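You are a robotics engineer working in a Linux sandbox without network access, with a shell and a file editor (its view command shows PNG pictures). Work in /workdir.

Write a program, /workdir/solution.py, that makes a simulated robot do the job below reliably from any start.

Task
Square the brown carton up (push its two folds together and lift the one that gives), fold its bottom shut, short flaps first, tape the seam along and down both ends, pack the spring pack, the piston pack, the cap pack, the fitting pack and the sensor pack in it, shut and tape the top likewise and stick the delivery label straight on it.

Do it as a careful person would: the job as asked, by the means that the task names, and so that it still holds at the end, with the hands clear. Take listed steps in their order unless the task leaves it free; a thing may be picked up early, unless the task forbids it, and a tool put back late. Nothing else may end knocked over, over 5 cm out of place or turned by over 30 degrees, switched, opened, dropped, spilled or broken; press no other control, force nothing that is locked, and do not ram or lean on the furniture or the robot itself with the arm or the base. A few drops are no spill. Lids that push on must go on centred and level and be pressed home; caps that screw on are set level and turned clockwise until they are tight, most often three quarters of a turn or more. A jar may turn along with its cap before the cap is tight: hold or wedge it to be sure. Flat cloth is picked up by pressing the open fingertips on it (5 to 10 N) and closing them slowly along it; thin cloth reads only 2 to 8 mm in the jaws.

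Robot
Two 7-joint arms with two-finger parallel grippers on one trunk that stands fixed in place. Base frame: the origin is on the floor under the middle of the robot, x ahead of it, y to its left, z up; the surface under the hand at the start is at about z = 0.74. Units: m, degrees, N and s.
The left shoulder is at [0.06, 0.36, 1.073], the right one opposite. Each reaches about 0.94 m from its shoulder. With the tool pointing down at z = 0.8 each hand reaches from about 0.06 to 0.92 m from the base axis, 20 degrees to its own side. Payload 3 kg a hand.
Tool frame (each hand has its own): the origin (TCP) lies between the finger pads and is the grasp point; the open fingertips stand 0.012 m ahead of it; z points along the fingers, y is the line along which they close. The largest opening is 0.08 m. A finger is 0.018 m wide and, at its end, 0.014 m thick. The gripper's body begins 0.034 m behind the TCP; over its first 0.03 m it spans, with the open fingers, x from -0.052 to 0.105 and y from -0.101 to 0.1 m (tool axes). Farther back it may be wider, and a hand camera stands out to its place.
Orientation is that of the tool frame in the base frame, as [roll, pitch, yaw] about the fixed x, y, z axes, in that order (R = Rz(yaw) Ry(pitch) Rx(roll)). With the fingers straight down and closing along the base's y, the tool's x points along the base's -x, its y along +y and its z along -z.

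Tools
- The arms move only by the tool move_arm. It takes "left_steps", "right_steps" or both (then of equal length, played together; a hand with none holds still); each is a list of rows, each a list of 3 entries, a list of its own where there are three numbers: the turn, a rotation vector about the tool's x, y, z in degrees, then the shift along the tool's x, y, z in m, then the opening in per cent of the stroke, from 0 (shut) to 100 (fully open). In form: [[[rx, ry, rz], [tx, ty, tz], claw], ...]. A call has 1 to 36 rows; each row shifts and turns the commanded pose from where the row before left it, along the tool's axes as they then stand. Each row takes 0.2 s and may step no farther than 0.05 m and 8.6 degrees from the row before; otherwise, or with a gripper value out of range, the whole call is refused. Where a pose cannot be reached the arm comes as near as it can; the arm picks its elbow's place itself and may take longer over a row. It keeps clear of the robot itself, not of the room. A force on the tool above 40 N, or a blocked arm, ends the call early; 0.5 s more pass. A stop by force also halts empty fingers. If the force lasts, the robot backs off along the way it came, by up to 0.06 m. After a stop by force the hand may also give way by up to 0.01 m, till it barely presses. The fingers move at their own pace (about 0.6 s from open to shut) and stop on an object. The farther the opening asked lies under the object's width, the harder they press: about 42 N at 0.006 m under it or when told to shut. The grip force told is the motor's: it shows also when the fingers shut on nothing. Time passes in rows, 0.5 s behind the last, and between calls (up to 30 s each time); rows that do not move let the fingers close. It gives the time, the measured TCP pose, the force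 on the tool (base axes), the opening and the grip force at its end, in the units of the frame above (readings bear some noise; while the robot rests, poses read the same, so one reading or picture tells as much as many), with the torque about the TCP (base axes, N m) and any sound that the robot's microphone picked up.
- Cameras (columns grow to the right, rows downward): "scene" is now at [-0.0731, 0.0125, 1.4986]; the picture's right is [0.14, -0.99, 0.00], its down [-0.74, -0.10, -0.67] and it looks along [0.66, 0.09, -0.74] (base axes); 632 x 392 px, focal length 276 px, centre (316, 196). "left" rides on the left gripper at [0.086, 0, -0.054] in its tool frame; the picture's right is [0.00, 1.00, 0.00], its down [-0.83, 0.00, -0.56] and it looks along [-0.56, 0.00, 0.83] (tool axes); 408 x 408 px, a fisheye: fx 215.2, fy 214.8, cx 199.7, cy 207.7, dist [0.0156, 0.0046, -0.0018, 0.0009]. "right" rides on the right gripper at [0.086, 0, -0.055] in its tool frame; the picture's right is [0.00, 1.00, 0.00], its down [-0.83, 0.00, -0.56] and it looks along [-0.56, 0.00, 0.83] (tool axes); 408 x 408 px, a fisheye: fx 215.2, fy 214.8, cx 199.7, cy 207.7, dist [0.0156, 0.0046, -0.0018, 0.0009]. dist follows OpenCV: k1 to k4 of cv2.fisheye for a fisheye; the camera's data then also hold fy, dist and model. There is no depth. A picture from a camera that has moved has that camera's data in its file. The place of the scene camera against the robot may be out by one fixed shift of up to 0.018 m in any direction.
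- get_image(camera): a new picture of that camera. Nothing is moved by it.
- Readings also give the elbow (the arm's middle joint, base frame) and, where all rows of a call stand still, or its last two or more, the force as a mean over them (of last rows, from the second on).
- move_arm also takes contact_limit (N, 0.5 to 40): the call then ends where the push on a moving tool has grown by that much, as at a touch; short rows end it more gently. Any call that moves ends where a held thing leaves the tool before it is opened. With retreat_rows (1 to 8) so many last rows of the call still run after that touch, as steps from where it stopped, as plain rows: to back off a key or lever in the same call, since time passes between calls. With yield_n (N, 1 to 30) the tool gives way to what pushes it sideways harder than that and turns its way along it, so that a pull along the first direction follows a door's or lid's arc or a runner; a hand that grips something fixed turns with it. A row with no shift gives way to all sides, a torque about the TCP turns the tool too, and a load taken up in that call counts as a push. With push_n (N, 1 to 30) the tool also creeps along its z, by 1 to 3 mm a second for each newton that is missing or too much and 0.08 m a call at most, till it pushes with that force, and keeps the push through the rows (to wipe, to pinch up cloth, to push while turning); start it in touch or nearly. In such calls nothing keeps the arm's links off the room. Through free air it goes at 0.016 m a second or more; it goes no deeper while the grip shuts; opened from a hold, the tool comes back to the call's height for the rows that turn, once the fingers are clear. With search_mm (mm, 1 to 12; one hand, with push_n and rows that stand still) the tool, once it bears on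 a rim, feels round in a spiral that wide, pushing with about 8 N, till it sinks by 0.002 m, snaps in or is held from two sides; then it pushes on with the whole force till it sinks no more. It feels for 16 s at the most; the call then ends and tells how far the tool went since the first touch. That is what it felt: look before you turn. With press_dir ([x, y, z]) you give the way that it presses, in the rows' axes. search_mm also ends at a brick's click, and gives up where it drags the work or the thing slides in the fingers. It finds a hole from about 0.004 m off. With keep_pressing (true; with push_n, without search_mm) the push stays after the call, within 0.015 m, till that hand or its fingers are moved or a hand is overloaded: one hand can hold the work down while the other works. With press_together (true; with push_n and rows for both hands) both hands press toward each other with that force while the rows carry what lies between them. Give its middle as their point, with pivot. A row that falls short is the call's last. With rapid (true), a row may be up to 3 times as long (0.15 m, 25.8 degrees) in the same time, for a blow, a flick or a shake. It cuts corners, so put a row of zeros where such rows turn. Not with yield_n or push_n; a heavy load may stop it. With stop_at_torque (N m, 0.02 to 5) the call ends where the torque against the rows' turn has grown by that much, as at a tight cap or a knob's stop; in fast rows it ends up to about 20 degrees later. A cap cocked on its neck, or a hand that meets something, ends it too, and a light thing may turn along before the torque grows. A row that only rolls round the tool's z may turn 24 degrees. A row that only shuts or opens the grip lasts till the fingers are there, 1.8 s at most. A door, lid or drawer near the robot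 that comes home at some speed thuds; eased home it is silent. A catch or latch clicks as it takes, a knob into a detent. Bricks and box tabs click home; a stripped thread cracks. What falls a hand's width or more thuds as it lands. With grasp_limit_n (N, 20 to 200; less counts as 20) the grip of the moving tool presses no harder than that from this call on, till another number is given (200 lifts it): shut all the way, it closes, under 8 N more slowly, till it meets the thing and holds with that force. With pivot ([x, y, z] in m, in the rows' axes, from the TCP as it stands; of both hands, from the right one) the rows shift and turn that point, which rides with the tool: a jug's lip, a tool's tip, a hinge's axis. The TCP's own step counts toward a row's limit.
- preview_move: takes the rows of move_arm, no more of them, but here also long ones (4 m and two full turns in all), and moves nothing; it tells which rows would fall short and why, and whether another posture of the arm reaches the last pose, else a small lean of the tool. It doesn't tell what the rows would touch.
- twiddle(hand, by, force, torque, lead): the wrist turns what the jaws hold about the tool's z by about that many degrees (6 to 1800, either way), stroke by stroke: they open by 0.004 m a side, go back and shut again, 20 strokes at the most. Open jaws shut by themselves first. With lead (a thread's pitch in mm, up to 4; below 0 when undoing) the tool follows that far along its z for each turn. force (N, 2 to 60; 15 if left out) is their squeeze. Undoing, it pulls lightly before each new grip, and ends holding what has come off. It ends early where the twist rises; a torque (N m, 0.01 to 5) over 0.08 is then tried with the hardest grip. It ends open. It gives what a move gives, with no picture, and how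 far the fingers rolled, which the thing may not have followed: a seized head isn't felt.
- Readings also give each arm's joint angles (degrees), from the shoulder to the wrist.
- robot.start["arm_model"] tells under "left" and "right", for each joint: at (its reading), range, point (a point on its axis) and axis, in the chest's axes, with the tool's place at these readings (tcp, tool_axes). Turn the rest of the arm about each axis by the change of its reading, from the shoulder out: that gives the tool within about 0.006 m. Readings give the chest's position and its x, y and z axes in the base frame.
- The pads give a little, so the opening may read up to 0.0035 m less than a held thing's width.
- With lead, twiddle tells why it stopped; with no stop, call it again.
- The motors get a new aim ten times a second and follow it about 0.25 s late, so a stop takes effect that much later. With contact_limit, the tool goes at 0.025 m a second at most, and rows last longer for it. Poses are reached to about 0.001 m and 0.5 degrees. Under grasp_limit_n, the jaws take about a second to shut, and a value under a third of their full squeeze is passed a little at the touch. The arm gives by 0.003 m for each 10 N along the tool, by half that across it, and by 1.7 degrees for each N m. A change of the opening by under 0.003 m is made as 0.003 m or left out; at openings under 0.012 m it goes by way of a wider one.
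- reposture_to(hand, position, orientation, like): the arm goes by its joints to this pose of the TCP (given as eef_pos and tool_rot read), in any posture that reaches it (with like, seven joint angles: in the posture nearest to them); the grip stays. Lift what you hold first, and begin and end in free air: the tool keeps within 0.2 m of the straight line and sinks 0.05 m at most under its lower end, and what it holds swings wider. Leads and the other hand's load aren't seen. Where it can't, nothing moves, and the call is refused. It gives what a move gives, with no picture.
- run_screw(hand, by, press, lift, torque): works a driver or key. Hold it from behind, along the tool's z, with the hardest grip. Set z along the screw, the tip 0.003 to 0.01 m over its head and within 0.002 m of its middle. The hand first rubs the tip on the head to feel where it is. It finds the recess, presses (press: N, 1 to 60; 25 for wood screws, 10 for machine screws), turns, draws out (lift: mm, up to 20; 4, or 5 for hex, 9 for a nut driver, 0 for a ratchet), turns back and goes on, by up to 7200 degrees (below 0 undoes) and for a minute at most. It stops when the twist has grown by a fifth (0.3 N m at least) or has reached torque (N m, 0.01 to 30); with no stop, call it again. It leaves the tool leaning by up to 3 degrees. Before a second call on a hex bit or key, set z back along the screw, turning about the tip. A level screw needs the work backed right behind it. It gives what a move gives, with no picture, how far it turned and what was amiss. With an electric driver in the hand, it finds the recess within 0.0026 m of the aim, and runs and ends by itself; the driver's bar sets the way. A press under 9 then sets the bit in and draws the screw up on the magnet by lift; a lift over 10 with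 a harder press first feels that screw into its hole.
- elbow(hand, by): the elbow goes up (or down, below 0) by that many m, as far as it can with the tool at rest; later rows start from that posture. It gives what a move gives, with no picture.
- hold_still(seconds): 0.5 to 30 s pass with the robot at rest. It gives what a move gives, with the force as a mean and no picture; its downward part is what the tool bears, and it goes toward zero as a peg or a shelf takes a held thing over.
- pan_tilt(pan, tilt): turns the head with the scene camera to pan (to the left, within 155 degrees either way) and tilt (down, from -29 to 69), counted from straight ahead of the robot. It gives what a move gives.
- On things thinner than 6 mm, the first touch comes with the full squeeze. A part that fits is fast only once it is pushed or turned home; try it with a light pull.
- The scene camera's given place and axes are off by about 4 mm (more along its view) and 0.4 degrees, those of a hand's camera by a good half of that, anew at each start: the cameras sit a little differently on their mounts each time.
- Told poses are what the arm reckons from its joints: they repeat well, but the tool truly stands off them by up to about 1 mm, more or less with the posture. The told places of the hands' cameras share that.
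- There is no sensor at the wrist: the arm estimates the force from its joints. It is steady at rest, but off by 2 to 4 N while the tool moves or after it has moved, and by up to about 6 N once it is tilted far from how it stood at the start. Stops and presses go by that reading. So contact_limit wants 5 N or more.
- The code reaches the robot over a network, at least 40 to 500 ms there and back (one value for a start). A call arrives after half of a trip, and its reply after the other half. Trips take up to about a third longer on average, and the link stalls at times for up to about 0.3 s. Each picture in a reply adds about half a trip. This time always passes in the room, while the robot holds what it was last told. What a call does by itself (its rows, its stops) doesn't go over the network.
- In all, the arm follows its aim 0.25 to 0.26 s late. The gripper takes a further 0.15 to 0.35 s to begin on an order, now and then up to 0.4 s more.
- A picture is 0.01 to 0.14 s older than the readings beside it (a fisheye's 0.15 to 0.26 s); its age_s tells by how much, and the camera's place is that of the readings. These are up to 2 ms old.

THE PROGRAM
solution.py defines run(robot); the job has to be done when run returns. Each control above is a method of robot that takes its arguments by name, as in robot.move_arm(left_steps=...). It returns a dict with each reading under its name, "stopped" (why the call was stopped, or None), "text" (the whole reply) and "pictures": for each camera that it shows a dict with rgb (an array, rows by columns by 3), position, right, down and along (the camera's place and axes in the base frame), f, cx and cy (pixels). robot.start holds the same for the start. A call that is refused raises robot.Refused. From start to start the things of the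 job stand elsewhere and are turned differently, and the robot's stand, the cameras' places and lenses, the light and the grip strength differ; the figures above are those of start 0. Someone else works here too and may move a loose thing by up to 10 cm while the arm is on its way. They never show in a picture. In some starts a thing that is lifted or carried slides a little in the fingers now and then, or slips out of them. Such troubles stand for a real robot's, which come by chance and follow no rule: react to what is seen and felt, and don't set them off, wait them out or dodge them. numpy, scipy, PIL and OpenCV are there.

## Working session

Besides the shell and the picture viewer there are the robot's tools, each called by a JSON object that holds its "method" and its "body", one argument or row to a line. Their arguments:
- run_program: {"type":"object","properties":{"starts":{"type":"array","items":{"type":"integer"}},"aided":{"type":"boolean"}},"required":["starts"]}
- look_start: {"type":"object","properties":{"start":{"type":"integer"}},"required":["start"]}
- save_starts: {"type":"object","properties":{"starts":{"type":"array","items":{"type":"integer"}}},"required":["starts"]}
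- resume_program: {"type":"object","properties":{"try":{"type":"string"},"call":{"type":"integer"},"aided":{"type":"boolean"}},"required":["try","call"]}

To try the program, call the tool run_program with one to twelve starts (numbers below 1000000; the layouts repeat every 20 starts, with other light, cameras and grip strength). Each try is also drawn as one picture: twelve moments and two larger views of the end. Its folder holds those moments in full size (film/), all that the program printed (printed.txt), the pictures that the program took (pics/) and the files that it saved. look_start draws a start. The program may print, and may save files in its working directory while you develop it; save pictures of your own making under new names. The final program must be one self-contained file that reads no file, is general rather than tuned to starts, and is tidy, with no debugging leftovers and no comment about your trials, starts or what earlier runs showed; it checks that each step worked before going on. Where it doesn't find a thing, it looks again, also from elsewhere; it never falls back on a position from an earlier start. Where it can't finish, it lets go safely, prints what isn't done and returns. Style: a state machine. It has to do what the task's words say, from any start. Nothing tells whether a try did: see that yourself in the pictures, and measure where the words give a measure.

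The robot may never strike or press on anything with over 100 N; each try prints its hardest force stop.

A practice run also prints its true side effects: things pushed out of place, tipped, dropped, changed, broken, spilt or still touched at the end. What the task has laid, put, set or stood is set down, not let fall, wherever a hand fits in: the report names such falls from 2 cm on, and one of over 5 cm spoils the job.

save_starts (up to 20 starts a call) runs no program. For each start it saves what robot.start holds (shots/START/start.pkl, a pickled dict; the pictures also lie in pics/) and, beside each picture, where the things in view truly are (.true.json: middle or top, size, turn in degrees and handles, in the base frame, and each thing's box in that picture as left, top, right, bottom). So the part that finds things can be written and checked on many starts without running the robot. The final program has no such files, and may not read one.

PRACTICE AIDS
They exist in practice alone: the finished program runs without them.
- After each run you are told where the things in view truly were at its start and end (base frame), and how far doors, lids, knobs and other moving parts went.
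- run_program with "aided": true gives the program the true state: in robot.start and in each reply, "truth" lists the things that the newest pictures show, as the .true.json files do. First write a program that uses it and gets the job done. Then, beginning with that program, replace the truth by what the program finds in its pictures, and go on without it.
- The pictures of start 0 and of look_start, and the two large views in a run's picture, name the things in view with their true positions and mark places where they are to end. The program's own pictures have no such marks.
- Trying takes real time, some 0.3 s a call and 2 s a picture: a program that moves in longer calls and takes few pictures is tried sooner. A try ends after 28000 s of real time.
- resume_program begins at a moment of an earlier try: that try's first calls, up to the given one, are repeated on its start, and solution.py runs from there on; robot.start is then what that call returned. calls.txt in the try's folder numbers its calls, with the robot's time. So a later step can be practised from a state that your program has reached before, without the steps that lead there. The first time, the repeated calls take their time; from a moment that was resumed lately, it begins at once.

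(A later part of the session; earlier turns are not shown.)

```bash
cd /workdir; ls -la . src dev; wc -l src/*
```

```text
.:
total 64
drwxr-xr-x  9 agent agent  4096 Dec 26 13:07 .
drwxr-xr-x 22 root  root   4096 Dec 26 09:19 ..
drwxr-xr-x  2 agent agent  4096 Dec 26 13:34 dev
-rwxr-xr-x  1 agent agent    50 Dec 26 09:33 last
drwxr-xr-x  2 agent agent  4096 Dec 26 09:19 pics
drwxr-xr-x 60 agent agent  4096 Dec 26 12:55 runs
drwxr-xr-x 22 agent agent  4096 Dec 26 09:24 shots
-rw-r--r--  1 agent agent  8198 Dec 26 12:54 solution.py
drwxr-xr-x  2 agent agent  4096 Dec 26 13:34 src
drwxr-xr-x  3 agent agent  4096 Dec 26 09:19 start0
drwxr-xr-x  2 agent agent  4096 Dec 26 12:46 v

dev:
total 148
drwxr-xr-x 2 agent agent 4096 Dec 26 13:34 .
drwxr-xr-x 9 agent agent 4096 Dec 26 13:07 ..
-rw-r--r-- 1 agent agent 5023 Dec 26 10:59 base0.py
-rw-r--r-- 1 agent agent 2476 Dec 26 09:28 cam.py
-rw-r--r-- 1 agent agent 2131 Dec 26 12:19 coll.py
-rw-r--r-- 1 agent agent 1839 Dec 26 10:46 common0.py
-rw-r--r-- 1 agent agent  592 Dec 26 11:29 crop.py
-rw-r--r-- 1 agent agent 1447 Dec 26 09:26 ex1.py
-rw-r--r-- 1 agent agent  913 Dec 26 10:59 ex10.py
-rw-r--r-- 1 agent agent 1947 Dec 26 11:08 ex11.py
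-rw-r--r-- 1 agent agent 1068 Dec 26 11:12 ex12.py
-rw-r--r-- 1 agent agent 1336 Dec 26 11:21 ex13.py
-rw-r--r-- 1 agent agent 1388 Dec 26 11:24 ex14.py
-rw-r--r-- 1 agent agent 1489 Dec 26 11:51 ex15.py
-rw-r--r-- 1 agent agent 1365 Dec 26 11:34 ex16.py
-rw-r--r-- 1 agent agent 1671 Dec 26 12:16 ex17.py
-rw-r--r-- 1 agent agent 1471 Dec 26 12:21 ex18.py
-rw-r--r-- 1 agent agent 2498 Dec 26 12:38 ex19.py
-rw-r--r-- 1 agent agent 1630 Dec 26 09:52 ex2.py
-rw-r--r-- 1 agent agent 1243 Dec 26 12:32 ex20.py
-rw-r--r-- 1 agent agent 1169 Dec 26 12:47 ex21.py
-rw-r--r-- 1 agent agent  504 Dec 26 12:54 ex22.py
-rw-r--r-- 1 agent agent 1546 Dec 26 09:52 ex3.py
-rw-r--r-- 1 agent agent  857 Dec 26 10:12 ex4.py
-rw-r--r-- 1 agent agent 2456 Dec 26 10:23 ex5.py
-rw-r--r-- 1 agent agent  303 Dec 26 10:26 ex6.py
-rw-r--r-- 1 agent agent 1473 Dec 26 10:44 ex7.py
-rw-r--r-- 1 agent agent 1136 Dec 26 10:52 ex8.py
-rw-r--r-- 1 agent agent 1144 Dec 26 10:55 ex9.py
-rw-r--r-- 1 agent agent  832 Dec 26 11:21 geo.py
-rw-r--r-- 1 agent agent 2384 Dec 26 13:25 ikt.py
-rw-r--r-- 1 agent agent 3773 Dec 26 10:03 kin.py
-rw-r--r-- 1 agent agent 1737 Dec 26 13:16 layouts.py
-rw-r--r-- 1 agent agent  666 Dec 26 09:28 mont.py
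-rw-r--r-- 1 agent agent 1738 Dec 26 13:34 plant.py
-rw-r--r-- 1 agent agent 1618 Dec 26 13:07 tv.py

src:
total 64
drwxr-xr-x 2 agent agent  4096 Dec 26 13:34 .
drwxr-xr-x 9 agent agent  4096 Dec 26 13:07 ..
-rw-r--r-- 1 agent agent  9641 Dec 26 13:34 00_base.py
-rw-r--r-- 1 agent agent 14133 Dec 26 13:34 10_vision.py
-rw-r--r-- 1 agent agent  7861 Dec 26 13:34 20_poses.py
-rw-r--r-- 1 agent agent  6683 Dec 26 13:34 30_arms.py
-rw-r--r-- 1 agent agent 12182 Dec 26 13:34 40_scene.py
  276 src/00_base.py
  311 src/10_vision.py
  165 src/20_poses.py
  143 src/30_arms.py
  238 src/40_scene.py
 1133 total
```

```bash
cd /workdir; cat src/00_base.py
```

```text
"""Erects a carton, tapes its bottom, packs it, tapes its top and labels it.

The job is a state machine (class Job). Each state looks with the hand cameras,
acts, checks the result and names the next state. Units: m, degrees, N.
"""
import copy
import functools
import itertools
import math
from typing import NamedTuple

import cv2
import numpy as np
from scipy.spatial.transform import Rotation

# ---------------------------------------------------------------- geometry

X, Y, Z = np.eye(3)
HANDS = ("left", "right")
SIDE = {"left": 1, "right": -1}


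def vec(*numbers):
    return np.array(numbers, float)


def unit(v):
    return v / np.linalg.norm(v)


def sin(degrees):
    return math.sin(math.radians(degrees))


def cos(degrees):
    return math.cos(math.radians(degrees))


def wrap(degrees, period=360):
    return (degrees + period / 2) % period - period / 2


def heading(yaw):
    return vec(cos(yaw), sin(yaw), 0)


def turn(axis, degrees):
    return Rotation.from_rotvec(axis * degrees, degrees=True).as_matrix()


def aim(fingers, camera):
    """Tool axes with the fingers along one direction and the camera toward another."""
    z = unit(fingers)
    x = unit(camera - z * (camera @ z))
    return np.column_stack([x, np.cross(z, x), z])


def leaning(toward, degrees):
    """The direction straight down, leant toward a level direction."""
    return -Z * cos(degrees) + toward * sin(degrees)


def sweep(first, last, step):
    """Evenly spaced values after the first, up to and including the last."""
    return np.linspace(first, last, 1 + max(1, math.ceil(abs(last - first) / step)))[1:]


class Pose(NamedTuple):
    """Where a tool is to be; an opening of None leaves the jaws as they are."""
    at: np.ndarray
    axes: np.ndarray
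    opening: float = None

    def shifted(self, by):
        return self._replace(at=self.at + by)

    def backed(self, by):
        return self.shifted(-by * self.axes[:, 2])

    def at_height(self, z):
        return self.shifted((z - self.at[2]) * Z)

    def opened(self, opening):
        return self._replace(opening=opening)


def placing(tool_point, at, axes, opening=None):
    """The pose that brings a point of the tool to a place."""
    return Pose(at - axes @ tool_point, axes, opening)


class Spot(NamedTuple):
    """Where a thing stands on the table and which way its long axis points."""
    x: float
    y: float
    yaw: float

    @property
    def along(self):
        return heading(self.yaw)

    @property
    def left(self):
        return heading(self.yaw + 90)

    def point(self, along=0.0, left=0.0, height=0.0):
        return vec(self.x, self.y, TABLE + height) + along * self.along + left * self.left

    def local(self, points):
        return (points - self.point()) @ np.column_stack([self.along, self.left, Z])

    def distance(self, other):
        return math.hypot(self.x - other.x, self.y - other.y)


class Block(NamedTuple):
    """An upright box, given by its ranges in the axes of a spot."""
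    spot: Spot
    along: tuple
    left: tuple
    height: tuple

    def faces(self):
        corners = np.array([self.spot.point(*c) for c in itertools.product(self.along, self.left, self.height)])
        return corners[[[0, 1, 3, 2], [4, 5, 7, 6], [0, 1, 5, 4], [2, 3, 7, 6], [0, 2, 6, 4], [1, 3, 7, 5]]]

    def rim(self, height=None):
        """Points all round the block's top."""
        top = self.faces()[5]
        points = np.vstack([np.linspace(a, b, 2 + int(np.linalg.norm(b - a) / 0.01))
                            for a, b in zip(top, np.roll(top, 1, 0))])
        return points if height is None else points * vec(1, 1, 0) + (TABLE + height) * Z

    def clearance(self, points):
        """Distance of the nearest point from the room that the block and its shadow take up."""
        low = vec(self.along[0], self.left[0], -1)
        high = vec(self.along[1], self.left[1], self.height[1])
        local = self.spot.local(points)
        return np.maximum(low - local, local - high).max(-1).min()

    def gap(self, other):
        """Distance between the footprints of two blocks."""
        return min(self.clearance(other.rim(0)), other.clearance(self.rim(0)))


def span(size):
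    return -size / 2, size / 2


# ------------------------------------------------- measures of the things

TABLE = 0.74
CARD = 0.0035
LENGTH, WIDTH, WALL, FLAP = 0.24, 0.16, 0.101, 0.08
SLEEVE = WALL + 2 * FLAP
HINGE = {True: 0.1035, False: 0.182}    # upper long creases over the table: upright or bottom up
SHORT_DROP = 0.004                      # the short flaps' creases lie this much lower
FLAT = (0.401, SLEEVE, 0.008)
FEEDER = (0.118, 0.12, 0.075)
LABEL_PANEL, LABEL_WIDTH = 0.038, 0.076
FEEDER_EDGE = -0.033                    # the edge that the label overhangs, from the label's middle


class Pack(NamedTuple):
    name: str
    length: float
    width: float
    height: float
    colour: tuple

    def block(self, spot, base=0.0):
        return Block(spot, span(self.length), span(self.width), (base, base + self.height))


# Colours are (warmth, greenness): log ratios of the channels, counted from the table's.
CARD_COLOUR, RED, WHITE = (0.335, 0.02), (0.75, -0.48), (-0.14, -0.02)
PACKS = (Pack("spring pack", 0.060, 0.045, 0.032, (1.2, 0.45)),
         Pack("piston pack", 0.070, 0.050, 0.030, (-0.85, -0.04)),
         Pack("cap pack", 0.090, 0.046, 0.042, WHITE),
         Pack("fitting pack", 0.055, 0.042, 0.030, (-0.45, 0.42)),
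         Pack("sensor pack", 0.050, 0.040, 0.036, (1.2, -0.02)))


# Ranges in the tool's axes: body, cable block, camera and its bracket, flange, wrist.
HAND_PARTS = (((-0.019, 0.019), (-0.101, 0.101), (-0.1, -0.034)),
              ((-0.052, -0.028), (-0.017, 0.017), (-0.078, -0.042)),
              ((0.078, 0.107), (-0.014, 0.014), (-0.077, -0.047)),
              ((0.02, 0.08), (-0.008, 0.008), (-0.09, -0.07)),
              ((-0.04, 0.04), (-0.04, 0.04), (-0.16, -0.105)),
              ((-0.05, 0.05), (-0.05, 0.05), (-0.26, -0.16)))


def finger_parts(opening):
    return [part for s in (1, -1) for part in (
        ((-0.009, 0.009), (s * opening / 2, s * (opening / 2 + 0.014)), (-0.02, 0.0125)),
        ((-0.01, 0.01), (s * opening / 2, s * (opening / 2 + 0.026)), (-0.04, -0.012)))]


def hand_faces(pose, parts):
    faces = np.vstack([Block(Spot(0, 0, 0), *part).faces() for part in parts]) - TABLE * Z
    return faces @ pose.axes.T + pose.at


def flat_block(spot):
    """The flat carton; its spot points from the bottom flaps to the top flaps."""
    return Block(spot, span(FLAT[1]), span(FLAT[0]), (0, FLAT[2]))


def feeder_block(label):
    """The feeder under a label, whose spot points from its free end to its far end."""
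    return Block(label, (FEEDER_EDGE, FEEDER_EDGE + FEEDER[0]), span(FEEDER[1]), (0, FEEDER[2]))


def label_block(spot, height):
    return Block(spot, span(3 * LABEL_PANEL), span(LABEL_WIDTH), (height - 0.0005, height))


def leaflet_blocks(foot, right, left):
    """The leaflet leans back from its foot; steps stand in for its slope."""
    return [Block(Spot(foot, 0, 0), (0.37 * low, 0.2), (right, left), (0, low + 0.03)) for low in np.arange(0, 0.26, 0.03)]


def gun_blocks(spot):
    """Handle, roll and head of the lying tape gun; its spot points from handle to head."""
    return (Block(spot, (-0.1535, -0.022), (-0.027, -0.005), (0.014, 0.044)),
            Block(spot, (-0.016, 0.09), (-0.043, 0.063), (0, 0.058)),
            Block(spot, (0.09, 0.155), (-0.063, -0.015), (0, 0.058)))


def gun_faces(spot):
    """The gun's red parts: its handle and the hub of its roll."""
    ring = [spot.point(0.037 + 0.03 * cos(a), 0.01 + 0.03 * sin(a), 0.057) for a in range(0, 360, 30)]
    hub = [[ring[i], ring[i + 1], ring[10 - i], ring[11 - i]] for i in range(5)]
    return np.vstack([gun_blocks(spot)[0].faces(), hub])


def lying_faces(spot, skew):
    """The open sleeve on its front wall, the side walls at the skew angle to it."""
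    rise = -spot.left * WIDTH * cos(skew) + Z * (WIDTH * sin(skew) + CARD)
    low = [spot.point(0, s * (LENGTH / 2 + CARD), 0.001) for s in (1, -1)]
    corners = [low[0], low[1], low[1] + rise, low[0] + rise]
    half = spot.along * SLEEVE / 2
    return np.array([[a - half, a + half, b + half, b - half] for a, b in zip(corners, corners[1:] + corners[:1])])


class Standing(NamedTuple):
    """The standing carton; flap angles count from vertical (0) inward to shut (90)."""
    spot: Spot
    upright: bool
    skew: float = 90.0
    left: float = 0.0
    right: float = 0.0
    short: float = 0.0

    def faces(self):
        spot = self.spot
        across = (WIDTH / 2 + CARD) * (spot.along * cos(self.skew) + spot.left * sin(self.skew))
        half = (LENGTH / 2 + CARD) * spot.along
        corners = [spot.point() + a * half + b * across for a, b in ((-1, 1), (1, 1), (1, -1), (-1, -1))]
        faces = []
        for k, angle in enumerate((self.left, self.short, self.right, self.short)):
            a, b = corners[k], corners[(k + 1) % 4]
            edge = unit(b - a)
            crease = Z * (HINGE[self.upright] + CARD * max(0, sin(angle)) - SHORT_DROP * (k % 2))
            flap = FLAP * (Z * cos(angle) + vec(edge[1], -edge[0], 0) * sin(angle))
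            first, last = a + crease + CARD * edge, b + crease - CARD * edge
            faces += [[a, b, b + crease, a + crease], [first, last, last + flap, first + flap]]
        return np.array(faces)


def bounds(spot, faces):
    """The block, in the axes of a spot, that holds all the faces."""
    local = spot.local(faces.reshape(-1, 3))
    return Block(spot, *zip(local.min(0), local.max(0)))
```

```bash
cd /workdir; cat src/10_vision.py
```

```text
# ------------------------------------------------------------------ vision

def ramp(values, zero, one):
    return np.clip((values - zero) / (one - zero), 0, 1).astype(np.float32)


def blur(image, sigma):
    return cv2.GaussianBlur(image.astype(np.float32), (0, 0), sigma)


def sample(image, pixels):
    pixels = pixels.astype(np.float32).reshape(len(pixels), -1, 2)
    return cv2.remap(image.astype(np.float32), pixels, None, cv2.INTER_LINEAR, borderValue=0)


def edge_points(faces, count=10):
    """Points along the edges of the faces, as faces x edges x count x 3."""
    share = ((np.arange(count) + 0.5) / count)[:, None]
    return faces[:, :, None] * (1 - share) + np.roll(faces, -1, 1)[:, :, None] * share


class View:
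    """A picture of a hand camera, with the hand's own parts masked out."""

    def __init__(self, picture, hand_pose):
        self.picture = picture
        self.eye = np.array(picture["position"])
        self.axes = np.column_stack([picture[axis] for axis in ("right", "down", "along")])
        red, green, blue = np.moveaxis(np.log(blur(picture["rgb"], 0.8) + 2), -1, 0)
        self.warm, self.green = red - blue, green - (red + blue) / 2
        self.light = (red + green + blue) / 3
        rows, columns = np.indices(red.shape)
        self.free = np.hypot(columns - picture["cx"], rows - picture["cy"]) < 1.07 * picture["f"]
        self.hide(hand_faces(hand_pose, finger_parts(hand_pose.opening) + [HAND_PARTS[0]]), 6)
        self.free[int(picture["cy"] + 0.68 * picture["f"]):] = False

    def project(self, points):
        x, y, z = np.moveaxis((points - self.eye) @ self.axes, -1, 0)
        radius = np.hypot(x, y) + 1e-9
        angle = np.arctan2(radius, z)
        bend = np.minimum(angle, 1.5) ** 2
        scale = angle * np.polyval([*self.picture["dist"][::-1], 1], bend) / radius
        return np.stack([self.picture["cx"] + self.picture["f"] * x * scale,
                         self.picture["cy"] + self.picture["fy"] * y * scale], -1)

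    def silhouette(self, faces):
        mask = np.zeros(self.warm.shape, np.uint8)
        corners = np.concatenate([faces[:, :, None], edge_points(faces, 6)], 2)
        ahead = ((faces - self.eye) @ self.axes[:, 2] > 0).any(1)
        for outline in self.project(corners).reshape(len(faces), -1, 2)[ahead]:
            cv2.fillPoly(mask, [np.round(outline * 16).astype(np.int32)], 1, shift=4)
        return mask

    def hide(self, faces, margin=2):
        self.free = self.free & (cv2.dilate(self.silhouette(faces), np.ones((2 * margin + 1,) * 2)) == 0)

    def table_cast(self):
        """The table's colour in this camera, found as the commonest one beside the card's."""
        pixels = self.project(ground(0))
        seen = sample(self.free, pixels) > 0.99
        warm, green = (sample(blur(c, 1.5), pixels)[seen] for c in (self.warm, self.green))
        guesses = np.arange(-0.4, 0.6, 0.005)
        votes = [sum(math.sqrt(np.sum(abs(warm - g - offset) < 0.025)) for offset in (0, 0, CARD_COLOUR[0]))
                 for g in guesses]
        table = abs(warm - guesses[np.argmax(votes)]) < 0.04
        return np.median(warm[table]), np.median(green[table])

    def balance(self, cast):
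        """Counts colour and lightness from the table's."""
        self.warm = self.warm - cast[0]
        self.green = self.green - cast[1]
        table = self.free & (self.table() > 0.5)
        self.light = self.light - np.median(self.light[table if table.sum() > 500 else self.free])
        return self

    def table(self):
        return ramp(np.hypot(blur(self.warm, 1), blur(self.green, 1)), 0.08, 0.02)

    def card(self):
        return ramp(self.warm, 0.04, 0.3)

    def tape(self):
        return ramp(self.warm, 0.42, 0.56)

    def dark(self):
        return ramp(self.light, -0.35, -1.0) * ramp(self.warm, 0.0, -0.1)

    def bright(self):
        return ramp(self.light, -0.1, 0.3) * ramp(self.warm, 0.05, -0.05)

    def paper(self):
        return ramp(blur(self.warm, 1), -0.02, -0.06) * ramp(blur(self.warm, 1), -0.2, -0.15)

    def white(self):
        return (ramp(self.warm, -0.01, -0.12) * ramp(self.warm, -0.34, -0.24)
                * ramp(self.green, 0.12, 0.06) * ramp(self.light, -1.1, -0.8))

    def tinted(self, colour):
        """How much each pixel is of the colour, from 0 to 1."""
        strength = math.hypot(*colour)
        along = (self.warm * colour[0] + self.green * colour[1]) / strength
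        across = abs(self.warm * colour[1] - self.green * colour[0]) / strength
        return ramp(along / strength, 0.12, 0.6) * ramp(across - 0.12 * along, 0.14, 0.06)

    def red(self):
        return self.tinted(RED)

    def pack(self, colour):
        """The patches of a pack's colour, with the white labels inside them filled in."""
        if colour == WHITE:
            return self.white()
        tint = self.tinted(colour)
        core = ((tint > 0.55) & self.free).astype(np.uint8)
        filled = np.zeros_like(core)
        outlines, _ = cv2.findContours(cv2.morphologyEx(core, cv2.MORPH_CLOSE, np.ones((7, 7))),
                                       cv2.RETR_EXTERNAL, cv2.CHAIN_APPROX_SIMPLE)
        for outline in outlines:
            cv2.fillConvexPoly(filled, cv2.convexHull(outline), 1)
        return np.maximum(blur(filled, 0.8), tint * cv2.dilate(filled, np.ones((7, 7))))


def layers(views, shade):
    """The views, each with a shade made of it."""
    return [(view, shade(view)) for view in views]


CELL = 0.004
GROUND_X, GROUND_Y = np.arange(0.28, 1.15, CELL), np.arange(-0.85, 0.55, CELL)


def ground(height):
    """A level grid of points over the table."""
    x, y = np.meshgrid(GROUND_X, GROUND_Y, indexing="ij")
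    return np.stack([x, y, np.full_like(x, TABLE + height)], -1)


def plan_view(shaded, height):
    """The shades laid on a level grid, nearer views counting more."""
    points = ground(height)
    total, weights = 0, 1e-6
    for view, shade in shaded:
        pixels = view.project(points)
        weight = (sample(view.free, pixels) > 0.99) / np.linalg.norm(points - view.eye, axis=-1) ** 6
        total = total + weight * sample(shade, pixels)
        weights = weights + weight
    return (total / weights).astype(np.float32)


def peaks(plan, size, count):
    """The middles of the strongest patches of about that size."""
    cells = int(size / CELL) | 1
    plan = blur(cv2.blur(plan, (cells, cells)), 2)
    for _ in range(count):
        i, j = np.unravel_index(plan.argmax(), plan.shape)
        if plan[i, j] < 0.03:
            return
        yield GROUND_X[i], GROUND_Y[j]
        plan[max(0, i - cells // 2):i + cells // 2, max(0, j - cells // 2):j + cells // 2] = 0


def trace(view, shade, model, values, reach, offsets):
    """For the model's outline in a view: edge strength across it, and how it moves with the values."""
    faces = model(*values)
    pixels = view.project(edge_points(faces))
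    tangent = np.gradient(pixels, axis=2).reshape(-1, 2)
    pixels = pixels.reshape(-1, 2)
    length = np.linalg.norm(tangent, axis=1) + 1e-9
    normal = tangent[:, ::-1] * vec(1, -1) / length[:, None]
    inside = sample(view.silhouette(faces), pixels[:, None] + vec(-2, 2)[:, None] * normal[:, None])
    normal *= np.sign(inside[:, 0] - inside[:, 1])[:, None]
    clear = sample(view.free, pixels[:, None] + vec(-3, 0, 3)[:, None] * normal[:, None]).min(1) > 0.99
    used = clear & (abs(inside[:, 0] - inside[:, 1]) > 0.8)
    if not used.any():
        return np.zeros((0, len(offsets))), np.zeros((0, len(values))), np.zeros(0)
    lines = pixels[used, None] + offsets[:, None] * normal[used, None]
    step = [sample(shade, lines + side * 1.8 * normal[used, None]) for side in (-1, 1)]
    strength = np.clip(step[0] - step[1], 0, 1) * sample(view.free, lines)
    motion = [20 * ((view.project(edge_points(model(*(values + nudge / 20)))).reshape(-1, 2) - pixels) * normal).sum(1)
              for nudge in np.diag(reach)]
    return strength, np.array(motion).T[used], length[used]


def fit(shaded, model, guess, reach, levels=5):
    """Moves a model's outline onto the edges of a shade, in ever finer searches.

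    The first three values (x, y, yaw) are searched together, further ones each by itself.
    Returns the values and the share of the outline that lies on an edge.
    """
    values, reach = vec(*guess), vec(*reach)
    offsets = np.arange(-40, 40.1, 0.5)
    steps = np.linspace(-1, 1, 7)
    groups = [[0, 1, 2]] + [[k] for k in range(3, len(values))]
    quality = 0.0
    for _ in range(levels):
        traces = [trace(view, shade, model, values, reach, offsets) for view, shade in shaded]
        strength, motion, weight = (np.concatenate(part) for part in zip(*traces))
        if weight.sum() < 25:
            return values, 0.0
        smooth = cv2.GaussianBlur(strength.astype(np.float32), (41, 1), max(1.0, abs(motion[:, :2]).max() / 3))
        rows, place = np.arange(len(weight)), np.full(len(weight), len(offsets) // 2, float)
        for group in groups:
            grid = np.array(list(itertools.product(steps, repeat=len(group))))
            places = np.clip(place + 2 * grid @ motion[:, group].T, 0, len(offsets) - 1.001)
            low = places.astype(int)
            score = (smooth[rows, low] * (low + 1 - places) + smooth[rows, low + 1] * (places - low)) @ weight
            best = np.argmax(score - 0.002 * weight.sum() * (grid ** 2).sum(1))
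            values[group] += grid[best] * reach[group]
            place = places[best]
        quality = ramp(strength[rows, np.round(place).astype(int)], 0.1, 0.45) @ weight / weight.sum()
        reach = reach / 2
    return values, quality


def search(shaded, model, seeds, reach):
    """The best fit from many first guesses."""
    rough = sorted((fit(shaded, model, seed, reach, 2) for seed in seeds), key=lambda f: -f[1])
    fine = [fit(shaded, model, values, vec(*reach) / 2) for values, _ in rough[:4]]
    return max(fine, key=lambda f: f[1], default=(None, 0.0))


def find_spot(shaded, faces, guess, seeds, reach, least=0.6):
    """The spot whose faces fit: near the guess if that fits well, else anywhere, else None."""
    def model(*values):
        return faces(Spot(*values))
    best = search(shaded, model, [guess] if guess else [], reach)
    if best[1] < 0.8:
        best = max(best, search(shaded, model, seeds(), reach), key=lambda f: f[1])
    return Spot(*best[0]) if best[1] >= least else None


def find_flat(views, guess=None):
    card = layers(views, View.card)

    def seeds():
        return [(x, y, yaw) for x, y in peaks(plan_view(card, FLAT[2]), 0.3, 1) for yaw in range(-45, 46, 15)]
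    return find_spot(card, lambda s: flat_block(s).faces(), guess, seeds, (0.045, 0.045, 10))


def find_gun(views, guess=None):
    red = layers(views, View.red)

    def seeds():
        return [(x - 0.037 * cos(yaw), y - 0.037 * sin(yaw), yaw)
                for x, y in peaks(plan_view(red, 0.05), 0.05, 3) for yaw in range(-180, 180, 30)]
    return find_spot(red, gun_faces, guess, seeds, (0.02, 0.02, 18))


def find_label(views, allowed, guess=None):
    """The label on its feeder: a bright sheet with a dark surround."""
    bright = layers(views, View.bright)

    def seeds():
        surround = blur(plan_view(layers(views, View.dark), FEEDER[2]), 8)
        plan = np.sqrt(blur(plan_view(bright, FEEDER[2]), 6) * surround) * allowed
        return [(x + dx, y, yaw) for x, y in peaks(plan, 0.08, 2) for dx in (-0.03, 0) for yaw in (-30, 0, 30)]
    return find_spot(bright, lambda s: label_block(s, FEEDER[2]).faces(), guess, seeds, (0.025, 0.025, 18))


def find_pack(views, pack, allowed, guess=None, base=0.0):
    patches = layers(views, lambda view: view.pack(pack.colour))

    def seeds():
        places = peaks(plan_view(patches, base + 0.7 * pack.height) * allowed, pack.length, 3)
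        return [(x, y, yaw) for x, y in places for yaw in range(0, 180, 30)]
    return find_spot(patches, lambda s: pack.block(s, base).faces(), guess, seeds, (0.018, 0.018, 18))


def find_carton(views, faces, guess, angles, spread):
    """Fits the opened carton: its spot and some angles. Returns both and the fit's quality."""
    card = layers(views, View.card)

    def model(x, y, yaw, *values):
        return faces(Spot(x, y, yaw), *values)
    reach = vec(0.024, 0.024, 8, *spread)
    best = search(card, model, [(*guess, *angles)], reach)
    if best[1] < 0.75:
        seeds = [(x, y, guess.yaw + turned, *angles) for x, y in peaks(plan_view(card, 0.09), 0.2, 1)
                 for turned in range(-75, 90, 15)]
        best = max(best, search(card, model, seeds, 2 * reach), key=lambda f: f[1])
    values, quality = fit(card, model, best[0], reach / 4)
    return Spot(*values[:3]), values[3:], quality


def table_area(views):
    """The cells of the level grid that lie on the table: the hull of all that has its colour."""
    table = cv2.morphologyEx((plan_view(layers(views, View.table), 0) > 0.5).astype(np.uint8), cv2.MORPH_OPEN, np.ones((5, 5)))
    _, labels, stats, _ = cv2.connectedComponentsWithStats(table)
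    i, j = np.nonzero((stats[labels, cv2.CC_STAT_AREA] > 600) & (table > 0))
    area = np.zeros_like(table)
    if len(i):
        cv2.fillConvexPoly(area, cv2.convexHull(np.column_stack([j, i])), 1)
    return area


def find_leaflet(views, area):
    """The leaflet's foot as (x, lowest y, highest y), or None."""
    paper = cv2.morphologyEx((plan_view(layers(views, View.paper), 0) * area > 0.5).astype(np.uint8),
                             cv2.MORPH_OPEN, np.ones((2, 3)))
    count, labels, stats, _ = cv2.connectedComponentsWithStats(paper)
    wide = [k for k in range(1, count) if stats[k, cv2.CC_STAT_WIDTH] * CELL > 0.25
            and stats[k, cv2.CC_STAT_HEIGHT] * CELL > 0.08]
    if not wide:
        return None
    sheet = labels == max(wide, key=lambda k: stats[k, cv2.CC_STAT_AREA])
    columns = np.flatnonzero(sheet.any(0))
    feet = GROUND_X[sheet.argmax(0)[columns]]
    foot = np.percentile(feet, 30)
    width = GROUND_Y[columns[abs(feet - foot) < 0.025]]
    return foot, width.min(), width.max()
```

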